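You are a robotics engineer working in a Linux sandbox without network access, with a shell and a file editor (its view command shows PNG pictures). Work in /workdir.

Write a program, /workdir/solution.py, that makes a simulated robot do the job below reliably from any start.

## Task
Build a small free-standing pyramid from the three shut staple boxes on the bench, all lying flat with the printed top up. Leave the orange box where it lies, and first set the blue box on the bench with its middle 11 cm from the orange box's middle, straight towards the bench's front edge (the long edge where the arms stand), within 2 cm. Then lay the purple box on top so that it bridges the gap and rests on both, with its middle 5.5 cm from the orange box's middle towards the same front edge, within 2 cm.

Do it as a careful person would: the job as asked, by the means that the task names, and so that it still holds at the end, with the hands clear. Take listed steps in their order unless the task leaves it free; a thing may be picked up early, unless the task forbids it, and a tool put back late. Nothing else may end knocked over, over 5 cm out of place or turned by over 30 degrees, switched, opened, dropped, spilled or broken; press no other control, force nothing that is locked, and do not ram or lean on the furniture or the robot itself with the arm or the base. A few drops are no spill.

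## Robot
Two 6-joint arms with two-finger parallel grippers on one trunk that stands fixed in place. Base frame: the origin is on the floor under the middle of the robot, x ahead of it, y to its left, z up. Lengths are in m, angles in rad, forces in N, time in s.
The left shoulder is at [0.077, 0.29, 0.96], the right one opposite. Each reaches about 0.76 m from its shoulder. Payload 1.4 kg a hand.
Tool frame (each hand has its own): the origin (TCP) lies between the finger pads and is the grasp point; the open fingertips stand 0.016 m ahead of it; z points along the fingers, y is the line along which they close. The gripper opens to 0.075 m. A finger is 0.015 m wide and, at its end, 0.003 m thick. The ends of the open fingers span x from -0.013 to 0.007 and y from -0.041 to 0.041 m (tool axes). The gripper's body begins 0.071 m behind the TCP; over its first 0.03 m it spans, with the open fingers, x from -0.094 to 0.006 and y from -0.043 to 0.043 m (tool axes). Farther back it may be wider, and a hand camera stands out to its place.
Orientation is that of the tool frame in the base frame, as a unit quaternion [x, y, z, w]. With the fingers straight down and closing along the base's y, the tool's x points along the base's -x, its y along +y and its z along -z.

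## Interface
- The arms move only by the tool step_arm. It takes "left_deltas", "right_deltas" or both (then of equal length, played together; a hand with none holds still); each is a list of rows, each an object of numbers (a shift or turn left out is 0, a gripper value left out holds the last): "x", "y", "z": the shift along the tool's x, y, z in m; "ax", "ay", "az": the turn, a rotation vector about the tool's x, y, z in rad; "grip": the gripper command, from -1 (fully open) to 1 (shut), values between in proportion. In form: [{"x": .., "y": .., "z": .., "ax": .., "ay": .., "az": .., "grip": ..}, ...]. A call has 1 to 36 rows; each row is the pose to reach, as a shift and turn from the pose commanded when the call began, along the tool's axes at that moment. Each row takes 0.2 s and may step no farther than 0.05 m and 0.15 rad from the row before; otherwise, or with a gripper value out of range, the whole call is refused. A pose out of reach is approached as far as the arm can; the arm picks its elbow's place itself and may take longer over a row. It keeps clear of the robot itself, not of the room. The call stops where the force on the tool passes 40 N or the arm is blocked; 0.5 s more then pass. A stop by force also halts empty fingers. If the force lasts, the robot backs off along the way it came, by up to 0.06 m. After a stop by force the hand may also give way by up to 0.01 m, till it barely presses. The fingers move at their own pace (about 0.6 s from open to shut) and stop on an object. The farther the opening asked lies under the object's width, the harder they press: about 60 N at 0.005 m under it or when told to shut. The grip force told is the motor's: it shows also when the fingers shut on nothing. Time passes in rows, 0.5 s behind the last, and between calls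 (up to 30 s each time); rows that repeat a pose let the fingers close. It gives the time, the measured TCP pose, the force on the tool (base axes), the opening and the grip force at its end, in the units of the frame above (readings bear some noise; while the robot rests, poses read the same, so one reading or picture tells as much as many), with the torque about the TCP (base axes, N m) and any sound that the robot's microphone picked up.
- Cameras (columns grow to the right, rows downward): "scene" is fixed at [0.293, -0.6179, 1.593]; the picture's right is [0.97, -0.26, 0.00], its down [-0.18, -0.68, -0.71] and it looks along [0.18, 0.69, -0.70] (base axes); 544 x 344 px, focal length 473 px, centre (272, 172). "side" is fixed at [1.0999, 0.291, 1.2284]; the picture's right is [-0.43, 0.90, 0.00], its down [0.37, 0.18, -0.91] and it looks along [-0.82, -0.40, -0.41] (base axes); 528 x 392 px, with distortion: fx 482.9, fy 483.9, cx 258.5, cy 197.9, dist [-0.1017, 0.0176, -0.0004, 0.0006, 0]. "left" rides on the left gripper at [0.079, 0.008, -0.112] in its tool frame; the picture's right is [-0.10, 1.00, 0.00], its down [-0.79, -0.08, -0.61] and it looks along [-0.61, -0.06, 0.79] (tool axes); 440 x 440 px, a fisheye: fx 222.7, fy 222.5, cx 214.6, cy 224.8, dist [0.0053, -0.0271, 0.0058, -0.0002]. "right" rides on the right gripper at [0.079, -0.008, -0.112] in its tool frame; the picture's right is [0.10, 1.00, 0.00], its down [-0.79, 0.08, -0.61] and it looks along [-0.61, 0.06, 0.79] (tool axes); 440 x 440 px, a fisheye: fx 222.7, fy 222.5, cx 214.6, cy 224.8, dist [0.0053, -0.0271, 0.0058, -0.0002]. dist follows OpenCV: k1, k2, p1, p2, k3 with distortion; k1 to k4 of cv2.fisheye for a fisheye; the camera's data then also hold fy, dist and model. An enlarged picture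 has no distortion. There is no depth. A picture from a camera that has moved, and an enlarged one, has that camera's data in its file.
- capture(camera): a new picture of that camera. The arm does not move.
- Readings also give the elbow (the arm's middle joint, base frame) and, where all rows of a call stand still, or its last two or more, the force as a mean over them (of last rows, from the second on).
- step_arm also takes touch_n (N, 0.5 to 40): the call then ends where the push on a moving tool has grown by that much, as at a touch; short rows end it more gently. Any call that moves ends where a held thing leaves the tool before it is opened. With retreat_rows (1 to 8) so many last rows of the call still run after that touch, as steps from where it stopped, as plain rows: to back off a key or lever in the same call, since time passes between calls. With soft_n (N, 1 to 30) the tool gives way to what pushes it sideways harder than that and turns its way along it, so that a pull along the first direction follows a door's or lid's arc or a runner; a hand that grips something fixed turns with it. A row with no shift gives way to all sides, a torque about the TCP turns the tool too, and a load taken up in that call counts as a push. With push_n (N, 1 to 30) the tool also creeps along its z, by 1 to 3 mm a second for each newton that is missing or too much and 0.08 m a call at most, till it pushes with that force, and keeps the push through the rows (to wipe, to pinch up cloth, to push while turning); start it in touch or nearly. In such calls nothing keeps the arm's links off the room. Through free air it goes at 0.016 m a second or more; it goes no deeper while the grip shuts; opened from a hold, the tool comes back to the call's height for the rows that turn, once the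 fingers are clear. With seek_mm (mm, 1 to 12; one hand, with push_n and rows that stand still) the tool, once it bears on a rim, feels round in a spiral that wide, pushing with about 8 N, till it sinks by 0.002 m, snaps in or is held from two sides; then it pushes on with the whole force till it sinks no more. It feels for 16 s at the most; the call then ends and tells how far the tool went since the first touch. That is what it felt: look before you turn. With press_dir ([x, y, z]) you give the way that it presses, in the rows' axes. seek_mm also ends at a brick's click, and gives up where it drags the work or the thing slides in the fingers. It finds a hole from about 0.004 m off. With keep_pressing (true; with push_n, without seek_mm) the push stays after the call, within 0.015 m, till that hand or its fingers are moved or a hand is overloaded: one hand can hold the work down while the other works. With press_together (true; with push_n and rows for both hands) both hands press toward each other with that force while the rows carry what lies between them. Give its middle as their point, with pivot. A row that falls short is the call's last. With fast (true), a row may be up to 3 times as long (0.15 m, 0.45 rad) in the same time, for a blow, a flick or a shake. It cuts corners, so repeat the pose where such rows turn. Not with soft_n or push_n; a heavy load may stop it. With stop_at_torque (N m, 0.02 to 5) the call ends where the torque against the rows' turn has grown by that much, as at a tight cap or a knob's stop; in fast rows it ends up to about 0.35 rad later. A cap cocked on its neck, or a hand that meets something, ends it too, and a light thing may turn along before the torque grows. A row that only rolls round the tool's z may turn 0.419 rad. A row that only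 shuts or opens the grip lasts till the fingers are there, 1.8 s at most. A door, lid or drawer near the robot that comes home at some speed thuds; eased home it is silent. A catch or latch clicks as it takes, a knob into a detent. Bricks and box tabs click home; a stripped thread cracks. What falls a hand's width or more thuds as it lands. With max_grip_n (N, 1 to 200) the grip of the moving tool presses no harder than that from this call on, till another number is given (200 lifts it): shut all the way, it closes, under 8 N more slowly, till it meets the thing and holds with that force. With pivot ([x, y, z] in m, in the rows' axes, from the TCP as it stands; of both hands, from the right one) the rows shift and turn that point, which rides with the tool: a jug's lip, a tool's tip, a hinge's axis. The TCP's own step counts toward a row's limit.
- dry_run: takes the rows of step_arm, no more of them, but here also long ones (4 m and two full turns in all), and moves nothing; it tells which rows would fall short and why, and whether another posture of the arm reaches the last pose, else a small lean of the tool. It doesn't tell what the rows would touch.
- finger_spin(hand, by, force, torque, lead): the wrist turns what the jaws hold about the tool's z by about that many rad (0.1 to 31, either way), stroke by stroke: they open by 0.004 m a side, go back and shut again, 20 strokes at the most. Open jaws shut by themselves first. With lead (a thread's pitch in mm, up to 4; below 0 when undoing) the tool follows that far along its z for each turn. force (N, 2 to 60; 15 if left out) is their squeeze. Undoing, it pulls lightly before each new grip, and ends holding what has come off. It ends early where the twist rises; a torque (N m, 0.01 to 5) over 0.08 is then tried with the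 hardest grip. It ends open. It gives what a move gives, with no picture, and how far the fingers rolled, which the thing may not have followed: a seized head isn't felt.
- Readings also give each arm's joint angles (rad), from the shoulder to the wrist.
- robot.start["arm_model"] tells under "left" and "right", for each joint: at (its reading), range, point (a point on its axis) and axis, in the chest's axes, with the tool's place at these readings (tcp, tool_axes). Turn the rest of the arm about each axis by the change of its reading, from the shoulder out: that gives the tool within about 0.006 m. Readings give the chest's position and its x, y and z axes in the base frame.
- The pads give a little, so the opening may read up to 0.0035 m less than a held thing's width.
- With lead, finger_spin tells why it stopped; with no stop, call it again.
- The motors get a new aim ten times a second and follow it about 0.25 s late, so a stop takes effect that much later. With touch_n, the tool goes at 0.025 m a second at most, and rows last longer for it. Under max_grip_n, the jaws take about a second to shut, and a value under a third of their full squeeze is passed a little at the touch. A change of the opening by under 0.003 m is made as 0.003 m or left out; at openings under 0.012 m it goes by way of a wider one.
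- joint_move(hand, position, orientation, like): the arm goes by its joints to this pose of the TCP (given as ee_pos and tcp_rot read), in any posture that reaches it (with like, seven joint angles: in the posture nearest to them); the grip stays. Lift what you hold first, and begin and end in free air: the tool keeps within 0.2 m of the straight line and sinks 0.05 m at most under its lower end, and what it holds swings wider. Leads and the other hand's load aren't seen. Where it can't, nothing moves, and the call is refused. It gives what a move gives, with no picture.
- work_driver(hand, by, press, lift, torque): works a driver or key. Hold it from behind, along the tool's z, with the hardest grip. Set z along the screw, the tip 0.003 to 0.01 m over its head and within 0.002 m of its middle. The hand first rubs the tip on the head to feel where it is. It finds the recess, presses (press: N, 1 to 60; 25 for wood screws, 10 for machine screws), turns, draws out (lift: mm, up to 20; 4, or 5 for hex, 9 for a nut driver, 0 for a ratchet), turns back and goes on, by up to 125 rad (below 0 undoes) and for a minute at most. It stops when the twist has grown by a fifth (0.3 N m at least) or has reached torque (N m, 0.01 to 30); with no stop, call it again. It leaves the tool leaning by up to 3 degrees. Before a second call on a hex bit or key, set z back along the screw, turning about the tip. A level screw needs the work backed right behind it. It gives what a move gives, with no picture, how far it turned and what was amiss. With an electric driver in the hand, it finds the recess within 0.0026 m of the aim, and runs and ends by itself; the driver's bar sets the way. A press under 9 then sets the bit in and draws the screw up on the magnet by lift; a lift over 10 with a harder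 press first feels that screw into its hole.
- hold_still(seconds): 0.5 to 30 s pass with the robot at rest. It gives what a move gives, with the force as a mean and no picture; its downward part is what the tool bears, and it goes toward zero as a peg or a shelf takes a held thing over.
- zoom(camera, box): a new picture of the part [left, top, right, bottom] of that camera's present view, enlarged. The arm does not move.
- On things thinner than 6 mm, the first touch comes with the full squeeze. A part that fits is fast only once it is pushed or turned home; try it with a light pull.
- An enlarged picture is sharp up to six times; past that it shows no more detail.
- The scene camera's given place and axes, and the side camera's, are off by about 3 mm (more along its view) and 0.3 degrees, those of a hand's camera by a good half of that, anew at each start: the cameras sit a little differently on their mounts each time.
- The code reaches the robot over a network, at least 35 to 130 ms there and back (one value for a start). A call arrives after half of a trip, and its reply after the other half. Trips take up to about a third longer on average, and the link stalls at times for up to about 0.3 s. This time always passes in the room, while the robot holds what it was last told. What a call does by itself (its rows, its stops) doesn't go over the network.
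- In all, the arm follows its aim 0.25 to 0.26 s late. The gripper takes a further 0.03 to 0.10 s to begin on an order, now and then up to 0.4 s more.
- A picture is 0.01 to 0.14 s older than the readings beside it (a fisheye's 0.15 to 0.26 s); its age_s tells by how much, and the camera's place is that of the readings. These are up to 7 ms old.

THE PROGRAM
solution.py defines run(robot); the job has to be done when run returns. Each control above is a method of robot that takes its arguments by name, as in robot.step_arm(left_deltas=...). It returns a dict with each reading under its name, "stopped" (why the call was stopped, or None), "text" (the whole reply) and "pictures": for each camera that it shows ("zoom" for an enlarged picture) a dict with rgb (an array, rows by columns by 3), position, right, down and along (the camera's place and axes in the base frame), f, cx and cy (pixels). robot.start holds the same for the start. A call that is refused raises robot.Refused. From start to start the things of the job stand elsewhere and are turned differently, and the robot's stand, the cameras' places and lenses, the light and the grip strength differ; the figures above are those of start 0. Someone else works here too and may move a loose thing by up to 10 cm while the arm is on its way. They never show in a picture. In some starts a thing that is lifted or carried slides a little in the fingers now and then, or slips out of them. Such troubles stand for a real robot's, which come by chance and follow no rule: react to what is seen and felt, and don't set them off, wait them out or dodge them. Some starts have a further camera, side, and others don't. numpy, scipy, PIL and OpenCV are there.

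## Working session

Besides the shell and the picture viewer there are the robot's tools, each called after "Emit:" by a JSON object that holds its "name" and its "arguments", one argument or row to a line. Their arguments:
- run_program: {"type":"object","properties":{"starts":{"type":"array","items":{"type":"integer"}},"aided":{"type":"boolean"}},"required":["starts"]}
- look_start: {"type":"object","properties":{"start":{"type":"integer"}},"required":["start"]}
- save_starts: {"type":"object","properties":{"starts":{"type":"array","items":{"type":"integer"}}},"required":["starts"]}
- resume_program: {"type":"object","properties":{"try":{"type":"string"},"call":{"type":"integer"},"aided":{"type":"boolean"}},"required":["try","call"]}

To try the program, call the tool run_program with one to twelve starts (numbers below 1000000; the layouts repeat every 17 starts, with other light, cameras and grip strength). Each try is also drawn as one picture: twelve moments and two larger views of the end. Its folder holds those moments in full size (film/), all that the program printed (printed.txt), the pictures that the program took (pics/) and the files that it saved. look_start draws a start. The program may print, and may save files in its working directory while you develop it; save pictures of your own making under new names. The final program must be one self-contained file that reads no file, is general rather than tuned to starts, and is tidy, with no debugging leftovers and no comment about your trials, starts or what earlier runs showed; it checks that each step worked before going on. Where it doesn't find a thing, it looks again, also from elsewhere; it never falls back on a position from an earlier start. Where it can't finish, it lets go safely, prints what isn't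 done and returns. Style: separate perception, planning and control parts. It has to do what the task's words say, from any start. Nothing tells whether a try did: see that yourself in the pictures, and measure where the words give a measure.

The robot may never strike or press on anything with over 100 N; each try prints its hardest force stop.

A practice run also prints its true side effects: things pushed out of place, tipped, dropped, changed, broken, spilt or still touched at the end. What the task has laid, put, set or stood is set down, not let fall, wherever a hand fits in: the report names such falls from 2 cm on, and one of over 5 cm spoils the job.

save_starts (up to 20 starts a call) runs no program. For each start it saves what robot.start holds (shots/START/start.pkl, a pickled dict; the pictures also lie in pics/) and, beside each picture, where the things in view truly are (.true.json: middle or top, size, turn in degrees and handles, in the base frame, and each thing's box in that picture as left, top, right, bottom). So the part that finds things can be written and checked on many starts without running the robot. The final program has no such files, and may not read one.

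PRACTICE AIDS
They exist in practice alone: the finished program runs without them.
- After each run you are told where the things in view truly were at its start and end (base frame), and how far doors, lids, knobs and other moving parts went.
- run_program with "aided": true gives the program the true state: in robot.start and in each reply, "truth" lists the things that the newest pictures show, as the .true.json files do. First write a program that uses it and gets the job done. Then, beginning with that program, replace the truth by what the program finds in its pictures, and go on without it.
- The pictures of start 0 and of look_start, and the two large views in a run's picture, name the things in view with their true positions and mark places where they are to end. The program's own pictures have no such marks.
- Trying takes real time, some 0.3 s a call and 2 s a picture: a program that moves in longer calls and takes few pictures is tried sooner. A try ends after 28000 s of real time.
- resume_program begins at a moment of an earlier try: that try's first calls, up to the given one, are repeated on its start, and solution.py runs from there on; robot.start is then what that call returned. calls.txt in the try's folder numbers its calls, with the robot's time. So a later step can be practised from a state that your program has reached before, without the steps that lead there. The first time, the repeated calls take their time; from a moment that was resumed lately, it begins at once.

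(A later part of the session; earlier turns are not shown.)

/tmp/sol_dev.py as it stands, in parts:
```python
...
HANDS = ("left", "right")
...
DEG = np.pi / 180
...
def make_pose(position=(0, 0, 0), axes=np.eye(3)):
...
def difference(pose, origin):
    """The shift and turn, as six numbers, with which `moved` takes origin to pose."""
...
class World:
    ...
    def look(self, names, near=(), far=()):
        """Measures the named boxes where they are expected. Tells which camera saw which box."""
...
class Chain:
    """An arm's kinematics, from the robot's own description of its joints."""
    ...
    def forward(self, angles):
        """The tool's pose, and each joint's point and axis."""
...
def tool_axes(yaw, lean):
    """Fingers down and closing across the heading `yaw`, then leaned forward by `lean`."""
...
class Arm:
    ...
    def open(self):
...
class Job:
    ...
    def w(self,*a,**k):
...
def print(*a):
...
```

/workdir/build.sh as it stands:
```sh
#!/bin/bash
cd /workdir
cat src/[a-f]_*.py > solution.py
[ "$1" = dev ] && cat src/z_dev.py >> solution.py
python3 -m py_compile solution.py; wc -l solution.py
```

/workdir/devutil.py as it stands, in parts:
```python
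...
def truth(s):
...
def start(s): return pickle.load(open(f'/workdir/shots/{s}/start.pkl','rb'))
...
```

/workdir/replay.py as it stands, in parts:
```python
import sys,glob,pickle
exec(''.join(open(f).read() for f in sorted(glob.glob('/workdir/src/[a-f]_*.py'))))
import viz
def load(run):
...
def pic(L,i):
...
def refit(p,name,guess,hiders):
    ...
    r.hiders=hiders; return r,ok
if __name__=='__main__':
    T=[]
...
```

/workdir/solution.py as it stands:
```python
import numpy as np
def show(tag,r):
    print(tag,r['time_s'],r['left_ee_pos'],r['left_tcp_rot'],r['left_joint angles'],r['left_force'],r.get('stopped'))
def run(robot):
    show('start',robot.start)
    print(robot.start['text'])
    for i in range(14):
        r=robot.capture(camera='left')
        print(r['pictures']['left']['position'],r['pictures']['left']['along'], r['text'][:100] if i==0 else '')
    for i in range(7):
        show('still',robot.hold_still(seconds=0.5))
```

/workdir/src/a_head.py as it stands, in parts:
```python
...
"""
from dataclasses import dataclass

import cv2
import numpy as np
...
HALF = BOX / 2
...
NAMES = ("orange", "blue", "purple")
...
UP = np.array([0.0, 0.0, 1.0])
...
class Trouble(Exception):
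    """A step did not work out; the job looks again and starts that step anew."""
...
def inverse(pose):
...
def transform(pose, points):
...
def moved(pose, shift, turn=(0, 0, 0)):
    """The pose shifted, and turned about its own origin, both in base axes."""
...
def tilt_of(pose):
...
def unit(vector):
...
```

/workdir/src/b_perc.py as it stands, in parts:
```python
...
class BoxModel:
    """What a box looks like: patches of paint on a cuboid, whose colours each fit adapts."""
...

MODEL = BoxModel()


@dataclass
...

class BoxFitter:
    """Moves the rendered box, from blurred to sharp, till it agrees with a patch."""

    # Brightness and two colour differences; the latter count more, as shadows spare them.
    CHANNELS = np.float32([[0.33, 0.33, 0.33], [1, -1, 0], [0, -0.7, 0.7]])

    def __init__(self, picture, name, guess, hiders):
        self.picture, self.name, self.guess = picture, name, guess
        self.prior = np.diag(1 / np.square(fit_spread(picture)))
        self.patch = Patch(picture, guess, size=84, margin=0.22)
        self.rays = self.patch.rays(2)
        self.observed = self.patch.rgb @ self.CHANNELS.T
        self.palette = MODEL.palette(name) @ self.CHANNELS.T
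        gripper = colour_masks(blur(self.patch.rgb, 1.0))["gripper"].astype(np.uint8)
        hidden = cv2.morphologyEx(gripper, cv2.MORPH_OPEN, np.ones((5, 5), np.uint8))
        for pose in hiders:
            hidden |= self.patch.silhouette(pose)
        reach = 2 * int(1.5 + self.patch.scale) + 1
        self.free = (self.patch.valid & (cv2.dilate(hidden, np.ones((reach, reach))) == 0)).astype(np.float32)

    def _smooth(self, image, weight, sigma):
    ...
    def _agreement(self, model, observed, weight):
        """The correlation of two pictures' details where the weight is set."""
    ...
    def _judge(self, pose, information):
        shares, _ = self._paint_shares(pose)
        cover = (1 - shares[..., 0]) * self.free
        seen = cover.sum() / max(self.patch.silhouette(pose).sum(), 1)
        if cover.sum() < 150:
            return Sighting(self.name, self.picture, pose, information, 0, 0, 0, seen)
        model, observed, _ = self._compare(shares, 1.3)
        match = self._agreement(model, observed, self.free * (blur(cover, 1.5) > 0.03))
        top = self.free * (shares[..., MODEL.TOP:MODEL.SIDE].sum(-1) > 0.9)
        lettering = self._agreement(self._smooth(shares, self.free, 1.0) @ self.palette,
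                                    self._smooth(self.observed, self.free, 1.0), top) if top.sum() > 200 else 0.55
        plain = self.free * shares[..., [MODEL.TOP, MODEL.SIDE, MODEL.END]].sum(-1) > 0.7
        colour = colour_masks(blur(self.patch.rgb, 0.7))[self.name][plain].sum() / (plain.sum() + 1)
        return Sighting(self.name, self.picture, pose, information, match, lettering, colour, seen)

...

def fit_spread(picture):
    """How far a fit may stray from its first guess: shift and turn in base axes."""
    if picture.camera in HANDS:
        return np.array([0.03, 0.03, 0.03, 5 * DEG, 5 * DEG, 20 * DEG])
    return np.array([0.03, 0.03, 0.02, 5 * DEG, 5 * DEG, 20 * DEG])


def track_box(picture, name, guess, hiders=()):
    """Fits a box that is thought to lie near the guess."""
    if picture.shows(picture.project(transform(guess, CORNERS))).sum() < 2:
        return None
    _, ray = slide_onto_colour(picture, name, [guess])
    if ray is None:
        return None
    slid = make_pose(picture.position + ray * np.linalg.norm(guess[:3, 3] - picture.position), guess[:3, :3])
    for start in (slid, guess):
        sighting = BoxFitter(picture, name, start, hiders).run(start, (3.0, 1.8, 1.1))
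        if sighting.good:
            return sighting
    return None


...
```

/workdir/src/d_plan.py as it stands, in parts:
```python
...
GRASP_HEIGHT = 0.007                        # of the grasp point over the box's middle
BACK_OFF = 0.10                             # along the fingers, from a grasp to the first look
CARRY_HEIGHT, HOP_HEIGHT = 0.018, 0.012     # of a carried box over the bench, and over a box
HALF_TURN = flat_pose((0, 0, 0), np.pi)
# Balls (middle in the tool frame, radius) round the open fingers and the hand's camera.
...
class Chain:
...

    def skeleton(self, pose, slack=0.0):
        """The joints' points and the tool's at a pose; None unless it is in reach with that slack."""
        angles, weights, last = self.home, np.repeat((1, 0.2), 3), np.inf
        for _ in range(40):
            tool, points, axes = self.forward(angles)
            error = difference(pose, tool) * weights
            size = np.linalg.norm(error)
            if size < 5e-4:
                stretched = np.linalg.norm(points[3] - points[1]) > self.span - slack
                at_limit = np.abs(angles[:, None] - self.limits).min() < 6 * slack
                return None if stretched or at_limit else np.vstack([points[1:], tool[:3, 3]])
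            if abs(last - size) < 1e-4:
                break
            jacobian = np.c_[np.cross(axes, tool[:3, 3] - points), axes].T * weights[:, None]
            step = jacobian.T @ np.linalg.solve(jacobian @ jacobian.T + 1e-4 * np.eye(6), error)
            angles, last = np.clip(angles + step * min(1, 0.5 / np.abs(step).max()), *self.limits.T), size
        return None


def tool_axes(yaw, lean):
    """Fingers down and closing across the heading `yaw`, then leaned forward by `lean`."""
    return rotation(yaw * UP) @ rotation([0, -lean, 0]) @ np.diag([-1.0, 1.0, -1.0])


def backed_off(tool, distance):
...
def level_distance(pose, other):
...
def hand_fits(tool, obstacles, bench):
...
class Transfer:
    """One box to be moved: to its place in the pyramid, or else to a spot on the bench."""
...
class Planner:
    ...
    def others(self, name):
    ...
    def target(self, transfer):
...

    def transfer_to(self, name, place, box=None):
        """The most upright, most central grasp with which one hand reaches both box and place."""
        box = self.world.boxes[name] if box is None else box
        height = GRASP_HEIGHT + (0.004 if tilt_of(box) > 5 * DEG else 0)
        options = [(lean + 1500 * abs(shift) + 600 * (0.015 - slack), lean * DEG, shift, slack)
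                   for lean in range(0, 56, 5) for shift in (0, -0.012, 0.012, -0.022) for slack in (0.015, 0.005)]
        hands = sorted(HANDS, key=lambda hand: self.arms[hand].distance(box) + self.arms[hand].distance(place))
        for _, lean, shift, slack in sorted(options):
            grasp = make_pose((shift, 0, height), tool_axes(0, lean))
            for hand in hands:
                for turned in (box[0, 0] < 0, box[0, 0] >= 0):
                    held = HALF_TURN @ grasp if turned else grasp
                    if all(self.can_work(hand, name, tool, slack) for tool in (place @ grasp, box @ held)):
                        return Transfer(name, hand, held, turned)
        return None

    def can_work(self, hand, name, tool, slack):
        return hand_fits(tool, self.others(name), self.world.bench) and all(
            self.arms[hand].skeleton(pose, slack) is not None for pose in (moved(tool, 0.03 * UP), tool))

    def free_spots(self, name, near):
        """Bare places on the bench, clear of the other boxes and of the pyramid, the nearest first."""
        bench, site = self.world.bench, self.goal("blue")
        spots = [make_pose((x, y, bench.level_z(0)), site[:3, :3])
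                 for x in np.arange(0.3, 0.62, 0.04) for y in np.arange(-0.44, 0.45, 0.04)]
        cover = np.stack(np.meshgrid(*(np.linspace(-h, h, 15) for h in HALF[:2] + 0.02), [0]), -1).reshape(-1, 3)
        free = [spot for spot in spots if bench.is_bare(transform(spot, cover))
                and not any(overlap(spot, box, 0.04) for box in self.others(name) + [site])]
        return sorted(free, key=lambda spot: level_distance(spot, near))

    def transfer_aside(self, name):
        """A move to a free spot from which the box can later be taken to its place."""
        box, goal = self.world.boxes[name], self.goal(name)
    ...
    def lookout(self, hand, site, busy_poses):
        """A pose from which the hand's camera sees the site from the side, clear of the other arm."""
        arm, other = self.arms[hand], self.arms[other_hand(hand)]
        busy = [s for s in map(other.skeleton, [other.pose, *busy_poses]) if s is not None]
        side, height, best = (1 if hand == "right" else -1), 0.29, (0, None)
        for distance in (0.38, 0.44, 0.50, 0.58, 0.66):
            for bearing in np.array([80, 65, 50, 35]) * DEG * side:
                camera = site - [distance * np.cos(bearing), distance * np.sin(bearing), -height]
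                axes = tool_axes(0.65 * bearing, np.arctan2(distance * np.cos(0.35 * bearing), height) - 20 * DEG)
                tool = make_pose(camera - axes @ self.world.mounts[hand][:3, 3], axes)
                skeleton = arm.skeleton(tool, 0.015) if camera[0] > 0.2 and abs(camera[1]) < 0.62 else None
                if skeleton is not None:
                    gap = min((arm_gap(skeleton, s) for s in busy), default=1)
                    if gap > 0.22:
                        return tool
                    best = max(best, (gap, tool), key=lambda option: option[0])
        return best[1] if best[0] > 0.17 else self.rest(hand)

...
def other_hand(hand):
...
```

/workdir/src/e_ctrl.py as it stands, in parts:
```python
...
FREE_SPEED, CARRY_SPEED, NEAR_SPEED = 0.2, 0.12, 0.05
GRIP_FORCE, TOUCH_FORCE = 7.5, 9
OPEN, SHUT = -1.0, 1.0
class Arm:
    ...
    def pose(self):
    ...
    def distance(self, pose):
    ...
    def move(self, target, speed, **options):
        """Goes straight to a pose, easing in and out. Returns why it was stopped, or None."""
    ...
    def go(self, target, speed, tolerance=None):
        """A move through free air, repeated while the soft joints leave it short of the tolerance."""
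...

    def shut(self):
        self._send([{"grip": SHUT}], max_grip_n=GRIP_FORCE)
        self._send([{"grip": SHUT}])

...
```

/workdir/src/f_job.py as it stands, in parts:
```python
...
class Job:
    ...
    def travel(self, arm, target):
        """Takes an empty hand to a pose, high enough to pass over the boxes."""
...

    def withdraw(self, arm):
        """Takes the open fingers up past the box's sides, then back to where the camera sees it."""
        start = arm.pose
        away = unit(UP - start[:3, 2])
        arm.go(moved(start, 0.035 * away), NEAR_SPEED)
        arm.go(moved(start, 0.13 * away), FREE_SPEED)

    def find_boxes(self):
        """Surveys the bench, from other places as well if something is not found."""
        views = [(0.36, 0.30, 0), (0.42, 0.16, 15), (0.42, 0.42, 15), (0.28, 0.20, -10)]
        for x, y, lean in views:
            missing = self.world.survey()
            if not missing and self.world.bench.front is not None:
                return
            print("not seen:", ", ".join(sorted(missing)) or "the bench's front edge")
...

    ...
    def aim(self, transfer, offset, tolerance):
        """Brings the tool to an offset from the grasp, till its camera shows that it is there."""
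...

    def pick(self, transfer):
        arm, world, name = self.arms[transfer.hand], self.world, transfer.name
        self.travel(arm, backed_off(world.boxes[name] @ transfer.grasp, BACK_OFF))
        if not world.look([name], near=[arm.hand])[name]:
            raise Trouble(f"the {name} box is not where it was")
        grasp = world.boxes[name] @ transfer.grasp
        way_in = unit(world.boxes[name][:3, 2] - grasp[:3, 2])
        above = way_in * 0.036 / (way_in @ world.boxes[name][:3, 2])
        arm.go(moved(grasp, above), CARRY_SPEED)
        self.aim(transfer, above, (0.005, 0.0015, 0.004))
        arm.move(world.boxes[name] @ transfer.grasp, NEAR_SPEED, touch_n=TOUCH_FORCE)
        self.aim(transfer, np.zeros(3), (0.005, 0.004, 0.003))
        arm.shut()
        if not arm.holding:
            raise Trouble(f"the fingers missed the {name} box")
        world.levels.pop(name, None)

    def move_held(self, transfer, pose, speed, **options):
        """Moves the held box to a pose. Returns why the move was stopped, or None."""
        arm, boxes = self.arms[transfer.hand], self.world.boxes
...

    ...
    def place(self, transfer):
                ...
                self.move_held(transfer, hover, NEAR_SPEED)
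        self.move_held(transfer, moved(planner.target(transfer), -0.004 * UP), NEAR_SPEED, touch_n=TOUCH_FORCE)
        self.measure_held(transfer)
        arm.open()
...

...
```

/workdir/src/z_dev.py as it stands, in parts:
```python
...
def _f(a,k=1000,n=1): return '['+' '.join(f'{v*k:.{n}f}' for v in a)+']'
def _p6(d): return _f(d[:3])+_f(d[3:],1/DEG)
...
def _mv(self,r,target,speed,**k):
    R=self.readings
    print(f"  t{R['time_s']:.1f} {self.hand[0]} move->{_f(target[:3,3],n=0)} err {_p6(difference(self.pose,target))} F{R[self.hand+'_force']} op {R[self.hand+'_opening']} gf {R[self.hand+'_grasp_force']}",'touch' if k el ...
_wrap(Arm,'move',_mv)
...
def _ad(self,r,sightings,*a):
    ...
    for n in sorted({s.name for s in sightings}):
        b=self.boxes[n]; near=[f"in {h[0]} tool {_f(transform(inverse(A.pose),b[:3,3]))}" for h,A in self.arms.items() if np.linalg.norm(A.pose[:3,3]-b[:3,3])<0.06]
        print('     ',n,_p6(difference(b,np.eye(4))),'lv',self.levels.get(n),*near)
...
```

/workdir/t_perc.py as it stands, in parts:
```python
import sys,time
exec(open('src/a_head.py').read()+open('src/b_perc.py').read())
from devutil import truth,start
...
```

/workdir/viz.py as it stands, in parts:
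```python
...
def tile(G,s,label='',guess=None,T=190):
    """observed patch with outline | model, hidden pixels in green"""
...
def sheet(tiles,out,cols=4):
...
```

```bash
cd /workdir && export OMP_NUM_THREADS=1 OPENBLAS_NUM_THREADS=1; cp /tmp/sol_dev.py solution.py; cat > t_reach.py <<'E'
import sys,glob
exec(''.join(open(f).read() for f in sorted(glob.glob('/workdir/src/[a-f]_*.py'))))
from devutil import *
def ik(c,pose):
    a=c.home.copy(); w=np.repeat((1,0.2),3)
    for _ in range(100):
        tool,p,ax=c.forward(a); e=difference(pose,tool)*w
        if np.linalg.norm(e)<2e-4: return a
        J=np.c_[np.cross(ax,tool[:3,3]-p),ax].T*w[:,None]
        st=J.T@np.linalg.solve(J@J.T+1e-4*np.eye(6),e)
        a=np.clip(a+st*min(1,0.5/np.abs(st).max()),*c.limits.T)
    return None
if __name__=='__main__':
  for s in range(17):
    st=start(s); T=truth(s); C={h:Chain(st,h) for h in HANDS}
    if s==0: print(C['left'].span,C['left'].points,C['left'].tool)
    out=[]
    for name,off,z in (('blue',.11,.795),('purple',.055,.825)):
        g=T['orange']-[off,0,0]; g[2]=z
        for h in HANDS:
            row=[]
            for lean,shift in ((0,0),(20,0),(35,0),(45,0),(50,0),(50,-.015),(50,-.03),(55,-.03)):
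                q=[ik(C[h],make_pose(p+[shift,0,0.007+0.01],tool_axes(0,lean*DEG))) for p in (T[name],g)]
                row.append('  - ' if any(a is None for a in q) else '%.2f'%min(a[2] for a in q))
            if any(r!='  - ' for r in row): out.append(f'   {name:6s} {h:5s} '+' '.join(row))
    print(s,{k:v[:2].round(2).tolist() for k,v in T.items()}); print('\n'.join(out))
E
python t_reach.py
cat > t_fail.py <<'E'
import sys
from replay import *
import replay
T=[]
for run in sys.argv[1:]:
    L,F=load(run); n=0
    for i,name,guess,hiders,res in F:
        p=pic(L,i)
        if p.camera in HANDS and np.linalg.norm(guess[:3,3]-p.position)<0.152 and n<6 and (res is None or name=='purple'):
            r,ok=refit(p,name,guess,hiders); n+=1
            T.append(viz.tile(vars(replay),r,f'{i}{p.camera[0]} {"ok" if ok else "NO"}',guess,T=230))
viz.sheet(T,'m1.png',3)
E
python t_fail.py 007_start17 007_start0 007_start19
```

```text
0.5162485529383246 [[0.05996    0.299888   0.919     ]
 [0.07735802 0.28998452 0.9599    ]
 [0.12735238 0.26177452 1.2176    ]
 [0.34682762 0.13793062 1.2069    ]
 [0.38132372 0.11842372 1.1329    ]
 [0.34692758 0.1377306  1.0976    ]] [[-9.99989875e-01  4.50032230e-03  1.90596698e-04  3.03027500e-01]
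 [ 4.49952392e-03  9.99981895e-01 -4.00039921e-03  1.37339380e-01]
 [-2.08596324e-04 -3.99950095e-03 -9.99991980e-01  9.66600000e-01]
 [ 0.00000000e+00  0.00000000e+00  0.00000000e+00  1.00000000e+00]]
0 {'blue': [0.56, -0.16], 'orange': [0.68, 0.05], 'purple': [0.54, 0.16]}
   blue   right   -    -    -  0.89 1.06 1.16 1.25 1.36
   purple left    -    -    -  0.99 1.16 1.26 1.36 1.47
   purple right   -    -    -    -    -    -    -  0.57
1 {'blue': [0.48, -0.02], 'orange': [0.68, 0.19], 'purple': [0.46, 0.37]}
   blue   left    -  0.99 1.41 1.61 1.70 1.76 1.81 1.88
   purple left    -    -  1.09 1.41 1.54 1.63 1.71 1.81
2 {'blue': [0.58, -0.37], 'orange': [0.68, 0.01], 'purple': [0.57, 0.11]}
   blue   right   -    -  0.75 1.13 1.27 1.35 1.43 1.53
   purple left    -    -    -  0.72 0.94 1.07 1.18 1.31
   purple right   -    -    -    -  0.49 0.70 0.84 1.00
3 {'blue': [0.4, -0.37], 'orange': [0.62, -0.09], 'purple': [0.38, 0.07]}
   blue   right   -  1.29 1.67 1.88 1.97 2.03 2.09 2.16
   purple left    -    -    -    -  0.70 0.84 0.96 1.10
   purple right   -  0.71 1.32 1.58 1.69 1.76 1.80 1.86
4 {'blue': [0.37, -0.28], 'orange': [0.56, -0.14], 'purple': [0.41, 0.04]}
   blue   right 1.24 1.75 2.06 2.24 2.32 2.37 2.43 2.50
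   purple left    -    -    -    -  0.64 0.78 0.88 1.02
   purple right 0.54 1.31 1.61 1.77 1.84 1.88 1.92 1.98
5 {'blue': [0.32, -0.33], 'orange': [0.46, 0.03], 'purple': [0.3, 0.2]}
   blue   right 1.18 1.57 1.80 1.93 1.99 2.02   -    - 
   purple left  1.13 1.60 1.88 2.04 2.12 2.16 2.19   - 
   purple right   -    -  0.74 0.93 1.00 1.02 1.03 1.08
6 {'blue': [0.3, -0.35], 'orange': [0.51, -0.15], 'purple': [0.3, 0.07]}
   blue   right 1.61 2.02 2.29 2.45   -    -    -    - 
   purple left    -    -    -  0.82 0.98 1.05 1.11 1.21
   purple right 1.20 1.55 1.74 1.84 1.89 1.90 1.91 1.95
7 {'blue': [0.4, -0.32], 'orange': [0.54, -0.07], 'purple': [0.36, 0.16]}
   blue   right 1.20 1.69 1.98 2.14 2.22 2.27 2.31 2.38
   purple left    -    -  0.99 1.26 1.37 1.43 1.49 1.58
   purple right   -  0.39 0.96 1.15 1.23 1.26 1.29 1.35
8 {'blue': [0.41, 0.05], 'orange': [0.52, 0.32], 'purple': [0.4, 0.51]}
   blue   left  1.20 1.67 1.95 2.11 2.18 2.23 2.27 2.33
   purple left  1.28 1.80 2.10 2.26 2.33 2.38 2.42 2.48
9 {'blue': [0.37, -0.21], 'orange': [0.54, 0.11], 'purple': [0.33, 0.29]}
   blue   left    -    -    -  0.33 0.62 0.70 0.75 0.86
   blue   right   -  0.30 1.05 1.28 1.37 1.42 1.46 1.54
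   purple left  0.66 1.41 1.77 1.97 2.06 2.12   -    - 
10 {'blue': [0.44, -0.21], 'orange': [0.62, 0.07], 'purple': [0.42, 0.26]}
   blue   left    -    -    -    -    -    -    -  0.61
   blue   right   -    -  0.83 1.16 1.27 1.35 1.41 1.50
   purple left    -  0.53 1.24 1.51 1.62 1.70 1.77 1.86
11 {'blue': [0.42, -0.3], 'orange': [0.63, 0.01], 'purple': [0.45, 0.15]}
   blue   right   -  0.64 1.23 1.48 1.58 1.64 1.70 1.78
   purple left    -    -  0.83 1.19 1.33 1.41 1.49 1.59
   purple right   -    -  0.30 0.87 1.01 1.08 1.14 1.23
12 {'blue': [0.36, -0.19], 'orange': [0.59, 0.01], 'purple': [0.32, 0.08]}
   blue   left    -    -  0.59 0.89 0.99 1.03 1.06 1.13
   blue   right   -  1.01 1.43 1.63 1.72 1.78 1.83 1.91
   purple left    -    -  1.11 1.39 1.50 1.57 1.64 1.73
   purple right   -    -  1.04 1.33 1.45 1.52 1.59 1.68
13 {'blue': [0.37, -0.19], 'orange': [0.57, 0.12], 'purple': [0.35, 0.34]}
   blue   left    -    -  0.39 0.82 0.93 0.98 1.02 1.10
   blue   right   -    -  0.84 1.12 1.23 1.29 1.35 1.43
   purple left    -  1.30 1.69 1.90 1.99 2.06 2.12   - 
14 {'blue': [0.5, -0.18], 'orange': [0.61, -0.05], 'purple': [0.47, 0.15]}
   blue   left    -    -    -    -    -    -    -  0.60
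   blue   right   -  1.14 1.54 1.75 1.84 1.90 1.96 2.04
   purple left    -    -  0.33 0.97 1.13 1.22 1.30 1.41
   purple right   -    -    -  0.73 0.90 0.98 1.05 1.16
15 {'blue': [0.42, -0.14], 'orange': [0.54, 0.11], 'purple': [0.39, 0.25]}
   blue   left    -    -  0.81 1.08 1.19 1.24 1.29 1.37
   blue   right   -    -  1.02 1.25 1.35 1.40 1.44 1.52
   purple left  0.71 1.43 1.79 1.99 2.08 2.14 2.19 2.27
16 {'blue': [0.34, 0.02], 'orange': [0.53, 0.18], 'purple': [0.38, 0.28]}
   blue   left  1.52 1.86 2.07 2.19 2.25 2.28 2.30 2.35
   blue   right   -    -    -  0.68 0.84 0.91 0.97 1.07
   purple left  1.11 1.67 2.00 2.19 2.28 2.34 2.40 2.48
```

View /workdir/m1.png

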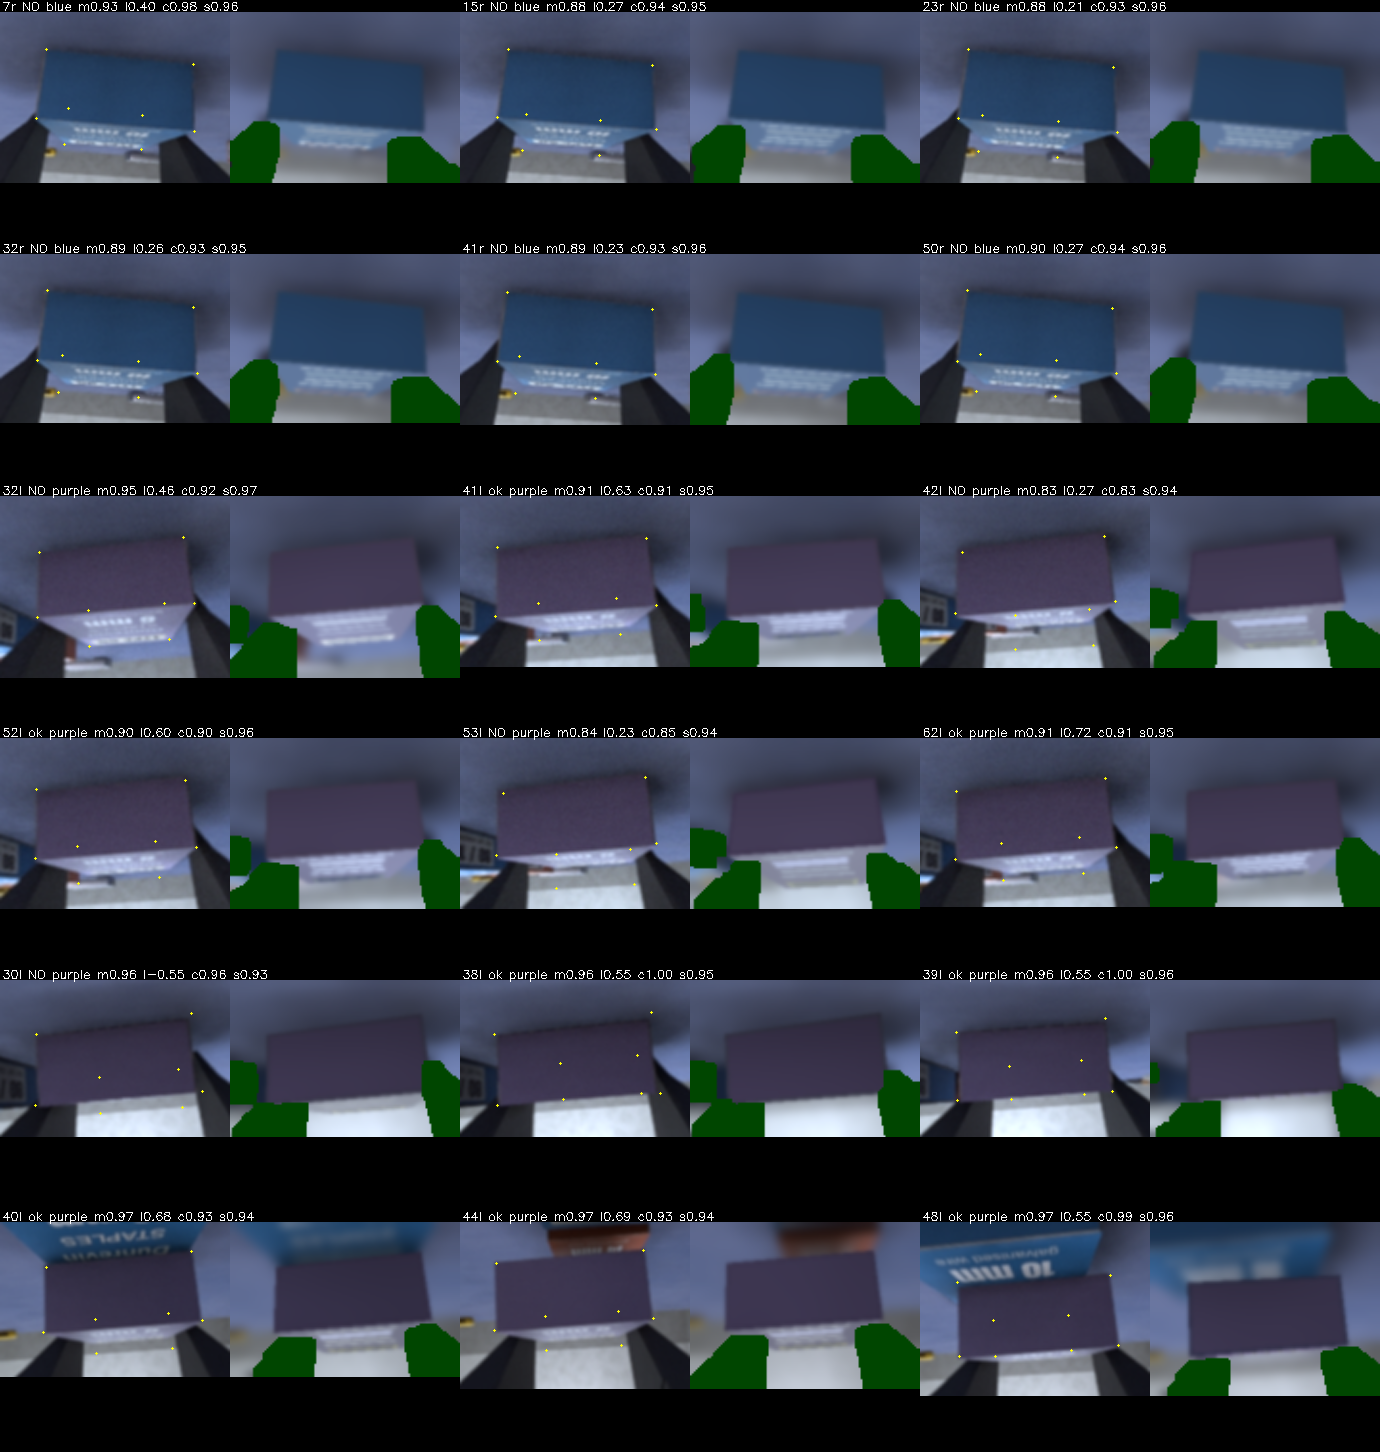

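```bash
cd /workdir && export OMP_NUM_THREADS=1 OPENBLAS_NUM_THREADS=1; python - <<'E'
def sub(p,old,new):
    s=open(p).read(); assert s.count(old)==1,(p,old,s.count(old)); open(p,'w').write(s.replace(old,new))
def between(p,a,b,new):
    s=open(p).read(); i=s.index(a); j=s.index(b,i) if b else len(s); open(p,'w').write(s[:i]+new+s[j:])
P='src/b_perc.py'
sub(P,"        self.prior = np.diag(1 / np.square(fit_spread(picture)))\n",
"""        self.end_on = seen_end_on(picture, guess)
        turn_spread = np.array([0.1, 0.1, 0.1] if self.end_on else [5, 5, 20]) * DEG
        self.prior = np.diag(1 / np.square([0.03, 0.03, 0.025, *turn_spread]))
""")
sub(P,"""        lettering = self._agreement(self._smooth(shares, self.free, 1.0) @ self.palette,
                                    self._smooth(self.observed, self.free, 1.0), top) if top.sum() > 200 else 0.55
""","""        lettering = UNREADABLE if self.end_on or top.sum() < 200 else self._agreement(
            self._smooth(shares, self.free, 1.0) @ self.palette, self._smooth(self.observed, self.free, 1.0), top)
""")
between(P,"def fit_spread(picture):","def track_box","")
sub(P,"class BoxFitter:",'''def seen_end_on(picture, pose):
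    """Whether a camera is so close and low that it can tell a box's place, but not its turn."""
    camera = transform(inverse(pose), picture.position) - HALF[2] * UP
    return np.linalg.norm(camera) < 0.2 and unit(camera)[2] < np.sin(15 * DEG)


class BoxFitter:''')
sub(P,"MODEL = BoxModel()\n","MODEL = BoxModel()\nUNREADABLE = 0.55       # the lettering score of a top too small or too flat in view to judge\n")

P='src/d_plan.py'
between(P,"    def skeleton(self, pose, slack=0.0):","def tool_axes",'''    def skeleton(self, pose):
        """The points of shoulder, elbow, wrist joints and tool at a pose; None if it is out of reach."""
        angles, weights, last = self.home, np.repeat((1, 0.2), 3), np.inf
        for _ in range(40):
            tool, points, axes = self.forward(angles)
            error = difference(pose, tool) * weights
            size = np.linalg.norm(error)
            if size < 5e-4:
                at_limit = np.abs(angles[:, None] - self.limits).min() < 0.08
                return None if at_limit else np.vstack([points[1:], tool[:3, 3]])
            if abs(last - size) < 1e-4:
                break
            jacobian = np.c_[np.cross(axes, tool[:3, 3] - points), axes].T * weights[:, None]
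            step = jacobian.T @ np.linalg.solve(jacobian @ jacobian.T + 1e-4 * np.eye(6), error)
            angles, last = np.clip(angles + step * min(1, 0.5 / np.abs(step).max()), *self.limits.T), size
        return None

    def slack(self, skeleton):
        """How much farther the elbow could stretch. A nearly straight arm sways."""
        return -1.0 if skeleton is None else self.span - np.linalg.norm(skeleton[2] - skeleton[0])


''')
between(P,"    def transfer_to(self, name, place, box=None):","    def free_spots",'''    def transfer_to(self, name, place, box=None):
        """The grasp, as upright and central as a bent elbow allows, that reaches both box and place."""
        box = self.world.boxes[name] if box is None else box
        height = GRASP_HEIGHT + (0.004 if tilt_of(box) > 5 * DEG else 0)
        options = sorted((abs(lean) + 3 * max(lean - 40, 0) + 1500 * abs(shift), lean, shift)
                         for lean in range(-10, 51, 5) for shift in GRASP_SHIFTS)
        hands = sorted(HANDS, key=lambda hand: self.arms[hand].distance(box) + self.arms[hand].distance(place))
        least, best = np.inf, None
        for awkwardness, lean, shift in options:
            grasp = make_pose((shift, 0, height), tool_axes(0, lean * DEG))
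            for hand, turned in product(hands, (box[0, 0] < 0, box[0, 0] >= 0)):
                if awkwardness >= least:
                    return best
                held = HALF_TURN @ grasp if turned else grasp
                slack = self.slack_at(hand, name, (place @ grasp, box @ held))
                cost = awkwardness + 2000 * max(GOOD_SLACK - slack, 0)
                if slack > LEAST_SLACK and cost < least:
                    least, best = cost, Transfer(name, hand, held, turned)
        return best

    def slack_at(self, hand, name, tools):
        """The arm's least slack at these poses and a little above; negative if one is impossible."""
        arm, slack = self.arms[hand], 1.0
        if not all(hand_fits(tool, self.others(name), self.world.bench) for tool in tools):
            return -1.0
        for tool, rise in product(tools, (0, 0.04)):
            slack = min(slack, arm.chain.slack(arm.skeleton(moved(tool, rise * UP))))
            if slack < 0:
                break
        return slack

''')
sub(P,"HALF_TURN = ","GRASP_SHIFTS = (0, -0.01, 0.01, -0.02)      # of the grasp point along the box\nGOOD_SLACK, LEAST_SLACK = 0.06, 0.015\nHALF_TURN = ")
sub(P,"""                skeleton = arm.skeleton(tool, 0.015) if camera[0] > 0.2 and abs(camera[1]) < 0.62 else None
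                if skeleton is not None:
""","""                skeleton = arm.skeleton(tool) if camera[0] > 0.2 and abs(camera[1]) < 0.62 else None
                if arm.chain.slack(skeleton) > GOOD_SLACK:
""")
sub('src/a_head.py',"from dataclasses import dataclass\n","from dataclasses import dataclass\nfrom itertools import product\n")
P='src/e_ctrl.py'
sub(P,"""    def skeleton(self, pose, slack=0.0):
        return self.chain.skeleton(pose @ inverse(self.error), slack)""","""    def skeleton(self, pose):
        return self.chain.skeleton(pose @ inverse(self.error))""")
sub(P,"GRIP_FORCE, TOUCH_FORCE = 7.5, 9","GRIP_FORCE, TOUCH_FORCE = 7.5, 14")
sub(P,"    def shut(self):",'''    def sink(self, target):
        """Lowers the tool to a pose in short steps, each aimed anew. Returns the height still left."""
        stuck = 0
        for _ in range(10):
            height = self.pose[2, 3] - target[2, 3]
            if height < 0.002 or stuck > 0.022:
                break
            step = min(height + 0.001, 0.011)
            self.move(moved(target, (height - step) * UP), NEAR_SPEED, touch_n=TOUCH_FORCE)
            stuck = max(stuck + step - (height - self.pose[2, 3] + target[2, 3]), 0)
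        return self.pose[2, 3] - target[2, 3]

    def shut(self):''')

P='src/f_job.py'
between(P,"    def withdraw(self, arm):","    def find_boxes",'''    def withdraw(self, arm):
        """Takes the open fingers up past the box's sides, then back to where the camera sees it."""
        start = arm.pose
        arm.go(moved(start, 0.04 * UP), NEAR_SPEED, 0.012)
        arm.go(moved(start, 0.13 * unit(UP - start[:3, 2])), FREE_SPEED)

''')
between(P,"    def pick(self, transfer):","    def move_held",'''    def pick(self, transfer):
        arm, world, name = self.arms[transfer.hand], self.world, transfer.name
        self.travel(arm, backed_off(world.boxes[name] @ transfer.grasp, BACK_OFF))
        before = dict(world.boxes)
        seen = world.look(NAMES, near=[arm.hand], far=[other_hand(arm.hand), *world.fixed])
        if not all(seen.values()) or any(level_distance(world.boxes[n], before[n]) > 0.02 for n in NAMES):
            raise Trouble("a box is not where it was")
        above = 0.038 * UP
        arm.go(moved(world.boxes[name] @ transfer.grasp, above), CARRY_SPEED)
        self.aim(transfer, above, (0.005, 0.002, 0.005))
        if arm.sink(world.boxes[name] @ transfer.grasp) > 0.008:
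            raise Trouble(f"the fingers do not get down round the {name} box")
        self.aim(transfer, np.zeros(3), (0.006, 0.005, 0.004))
        arm.shut()
        if not arm.holding:
            raise Trouble(f"the fingers missed the {name} box")
        world.levels.pop(name, None)

''')
sub(P,"""        self.move_held(transfer, moved(planner.target(transfer), -0.004 * UP), NEAR_SPEED, touch_n=TOUCH_FORCE)
""","""        in_hand = inverse(arm.pose) @ world.boxes[name]
        arm.sink(moved(planner.target(transfer), -0.002 * UP) @ inverse(in_hand))
        world.boxes[name] = arm.pose @ in_hand
""")
P='src/z_dev.py'
sub(P,"""F{R[self.hand+'_force']} op""","""F{R[self.hand+'_force']} el {R[self.hand+'_joint angles'][3]:.2f} op""")
sub(P,"""{_f(transform(inverse(A.pose),b[:3,3]))}" for""","""{_p6(difference(inverse(b)@A.pose,np.eye(4))*[1,1,1,0,0,0])[:-13]} lean {np.degrees(np.arctan2((inverse(b)@A.pose)[0,2],-(inverse(b)@A.pose)[2,2])):.1f}" for""")
sub(P,"if np.linalg.norm(A.pose[:3,3]-b[:3,3])<0.06]","if np.linalg.norm(A.pose[:3,3]-b[:3,3])<0.05]")
sub(P,"'touch' if k else '',r or ''","'touch' if k else '',(r or '')[:110]")
E
cat t_plan.py; ./build.sh dev; python t_plan.py 0 17 2>&1 | cut -c1-200 | tail -60
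```

```text
import sys,time,glob
exec(''.join(open(f).read() for f in sorted(glob.glob('src/[a-f]_*.py'))))
from devutil import truth,start
np.set_printoptions(precision=3,suppress=True,linewidth=200)
class Fake:
    def __init__(s,d): s.start=d
    def capture(s,camera): return {'pictures':{camera:s.start['pictures'][camera]}}
def job(s):
    d=start(s);T=truth(s)
    if len(sys.argv)>3: d['pictures'].pop('side')
    j=Job(Fake(d)); t=time.time(); m=j.world.survey(); t1=time.time()-t; W=j.world
    if m: return f'{s} MISSING {m}'
    e=np.array([W.boxes[n][:3,3]-T[n] for n in NAMES])*1000
    out=f'{s} t{t1:.1f} z {W.bench.height:.3f} front {np.degrees(W.bench.front[1]):.1f} x {W.bench.edge[0]:.3f} err {np.abs(e).max():.0f} rel {np.abs(e-e.mean(0)).max():.1f} lv {list(W.levels.values())}'
    for n in('blue','purple'):
        t=time.time(); r=j.planner.next_transfer()
        box,tg=W.boxes[r.name],j.planner.target(r); tools=[p@r.grasp for p in(box,tg)]
        lo=j.planner.lookout(other_hand(r.hand),j.planner.goal('purple')[:3,3],tools+[backed_off(x,.1) for x in tools])
        out+=f' | {r.name} {r.hand[0]} {np.degrees(np.arccos(-r.grasp[2,2])):.0f} {r.grasp[0,3]} {"SPOT" if r.spot is not None else ""} lo {lo[:3,3]} t{time.time()-t:.1f}'
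        W.boxes[r.name]=tg
    return out
if __name__=='__main__':
    from multiprocessing import Pool
    cv2.setNumThreads(1)
    for o in Pool(2).imap(job,range(int(sys.argv[1]),int(sys.argv[2]))): print(o)
1261 solution.py
0 t6.4 z 0.782 front -0.0 x 0.324 err 3 rel 1.4 lv [0, 0, 0] | blue r 50 0.0  lo [0.45  0.308 1.072] t2.0 | purple l 50 -0.01  lo [ 0.449 -0.214  1.071] t1.7
1 t5.9 z 0.781 front 0.3 x 0.327 err 7 rel 1.4 lv [0, 0, 0] | blue l 30 0.0  lo [ 0.448 -0.309  1.092] t0.7 | purple l 40 0.0  lo [ 0.418 -0.113  1.078] t1.0
2 t6.2 z 0.785 front -0.0 x 0.275 err 5 rel 2.2 lv [0, 0, 0] | blue r 45 0.0  lo [0.449 0.273 1.074] t1.5 | purple r 50 0.0  lo [0.363 0.378 1.09 ] t1.7
3 t6.1 z 0.784 front 0.0 x 0.275 err 4 rel 2.7 lv [0, 0, 0] | blue r 20 0.0  lo [0.421 0.121 1.064] t0.4 | purple r 35 0.0  lo [0.444 0.264 1.078] t0.9
4 t5.6 z 0.784 front 0.4 x 0.324 err 5 rel 2.1 lv [0, 0, 0] | blue r 0 0.0  lo [0.435 0.114 1.063] t0.0 | purple r 15 0.0  lo [0.356 0.29  1.088] t0.2
5 t6.4 z 0.783 front 0.3 x 0.224 err 8 rel 2.2 lv [0, 0, 0] | blue r 5 0.0  lo [0.408 0.302 1.059] t0.1 | purple l 5 0.0  lo [ 0.409 -0.245  1.059] t0.0
6 t6.0 z 0.784 front -0.2 x 0.228 err 6 rel 2.1 lv [0, 0, 0] | blue r 0 0.0  lo [0.383 0.106 1.063] t0.0 | purple r 0 0.0  lo [0.431 0.312 1.085] t0.0
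7 t6.6 z 0.783 front -0.0 x 0.278 err 6 rel 2.5 lv [0, 0, 0] | blue r 5 0.0  lo [0.411 0.183 1.062] t0.1 | purple l 40 0.0  lo [ 0.41  -0.326  1.061] t1.2
8 t5.5 z 0.785 front -0.0 x 0.278 err 5 rel 2.1 lv [0, 0, 0] | blue l 5 0.0  lo [ 0.432 -0.221  1.094] t0.1 | purple l 5 0.0  lo [ 0.351 -0.041  1.081] t0.1
9 t6.3 z 0.779 front -0.0 x 0.275 err 4 rel 1.5 lv [0, 0, 0] | blue r 40 0.0  lo [0.418 0.365 1.058] t1.2 | purple l 15 0.0  lo [ 0.417 -0.145  1.057] t0.2
10 t6.7 z 0.784 front -0.3 x 0.272 err 4 rel 1.5 lv [0, 0, 0] | blue r 45 0.0  lo [0.388 0.336 1.075] t1.8 | purple l 40 0.0  lo [ 0.387 -0.187  1.074] t1.1
11 t6.3 z 0.783 front 0.3 x 0.323 err 7 rel 1.9 lv [0, 0, 0] | blue r 35 0.0  lo [0.397 0.265 1.072] t0.9 | purple l 45 -0.01  lo [ 0.397 -0.259  1.072] t1.6
12 t6.1 z 0.783 front -0.1 x 0.276 err 5 rel 1.4 lv [0, 0, 0] | blue r 30 0.0  lo [0.446 0.311 1.071] t0.7 | purple l 40 0.0  lo [ 0.446 -0.302  1.07 ] t1.2
13 t6.8 z 0.781 front -0.3 x 0.229 err 5 rel 2.2 lv [0, 0, 0] | blue r 45 0.0  lo [0.335 0.381 1.07 ] t1.5 | purple l 20 0.0  lo [ 0.44  -0.136  1.06 ] t0.4
14 t6.3 z 0.781 front -0.2 x 0.278 err 6 rel 2.5 lv [0, 0, 0] | blue r 25 0.0  lo [0.463 0.255 1.069] t0.5 | purple l 50 0.0  lo [ 0.382 -0.311  1.07 ] t1.6
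15 t5.4 z 0.783 front 0.1 x 0.323 err 5 rel 2.3 lv [0, 0, 0] | blue r 40 0.0  lo [0.413 0.365 1.062] t1.1 | purple l 15 0.0  lo [ 0.415 -0.144  1.062] t0.2
16 t4.8 z 0.784 front 0.2 x 0.227 err 5 rel 1.7 lv [0, 0, 0] | blue l 0 0.0  lo [ 0.45  -0.283  1.086] t0.0 | purple l 10 0.0  lo [ 0.402 -0.076  1.063] t0.1
```

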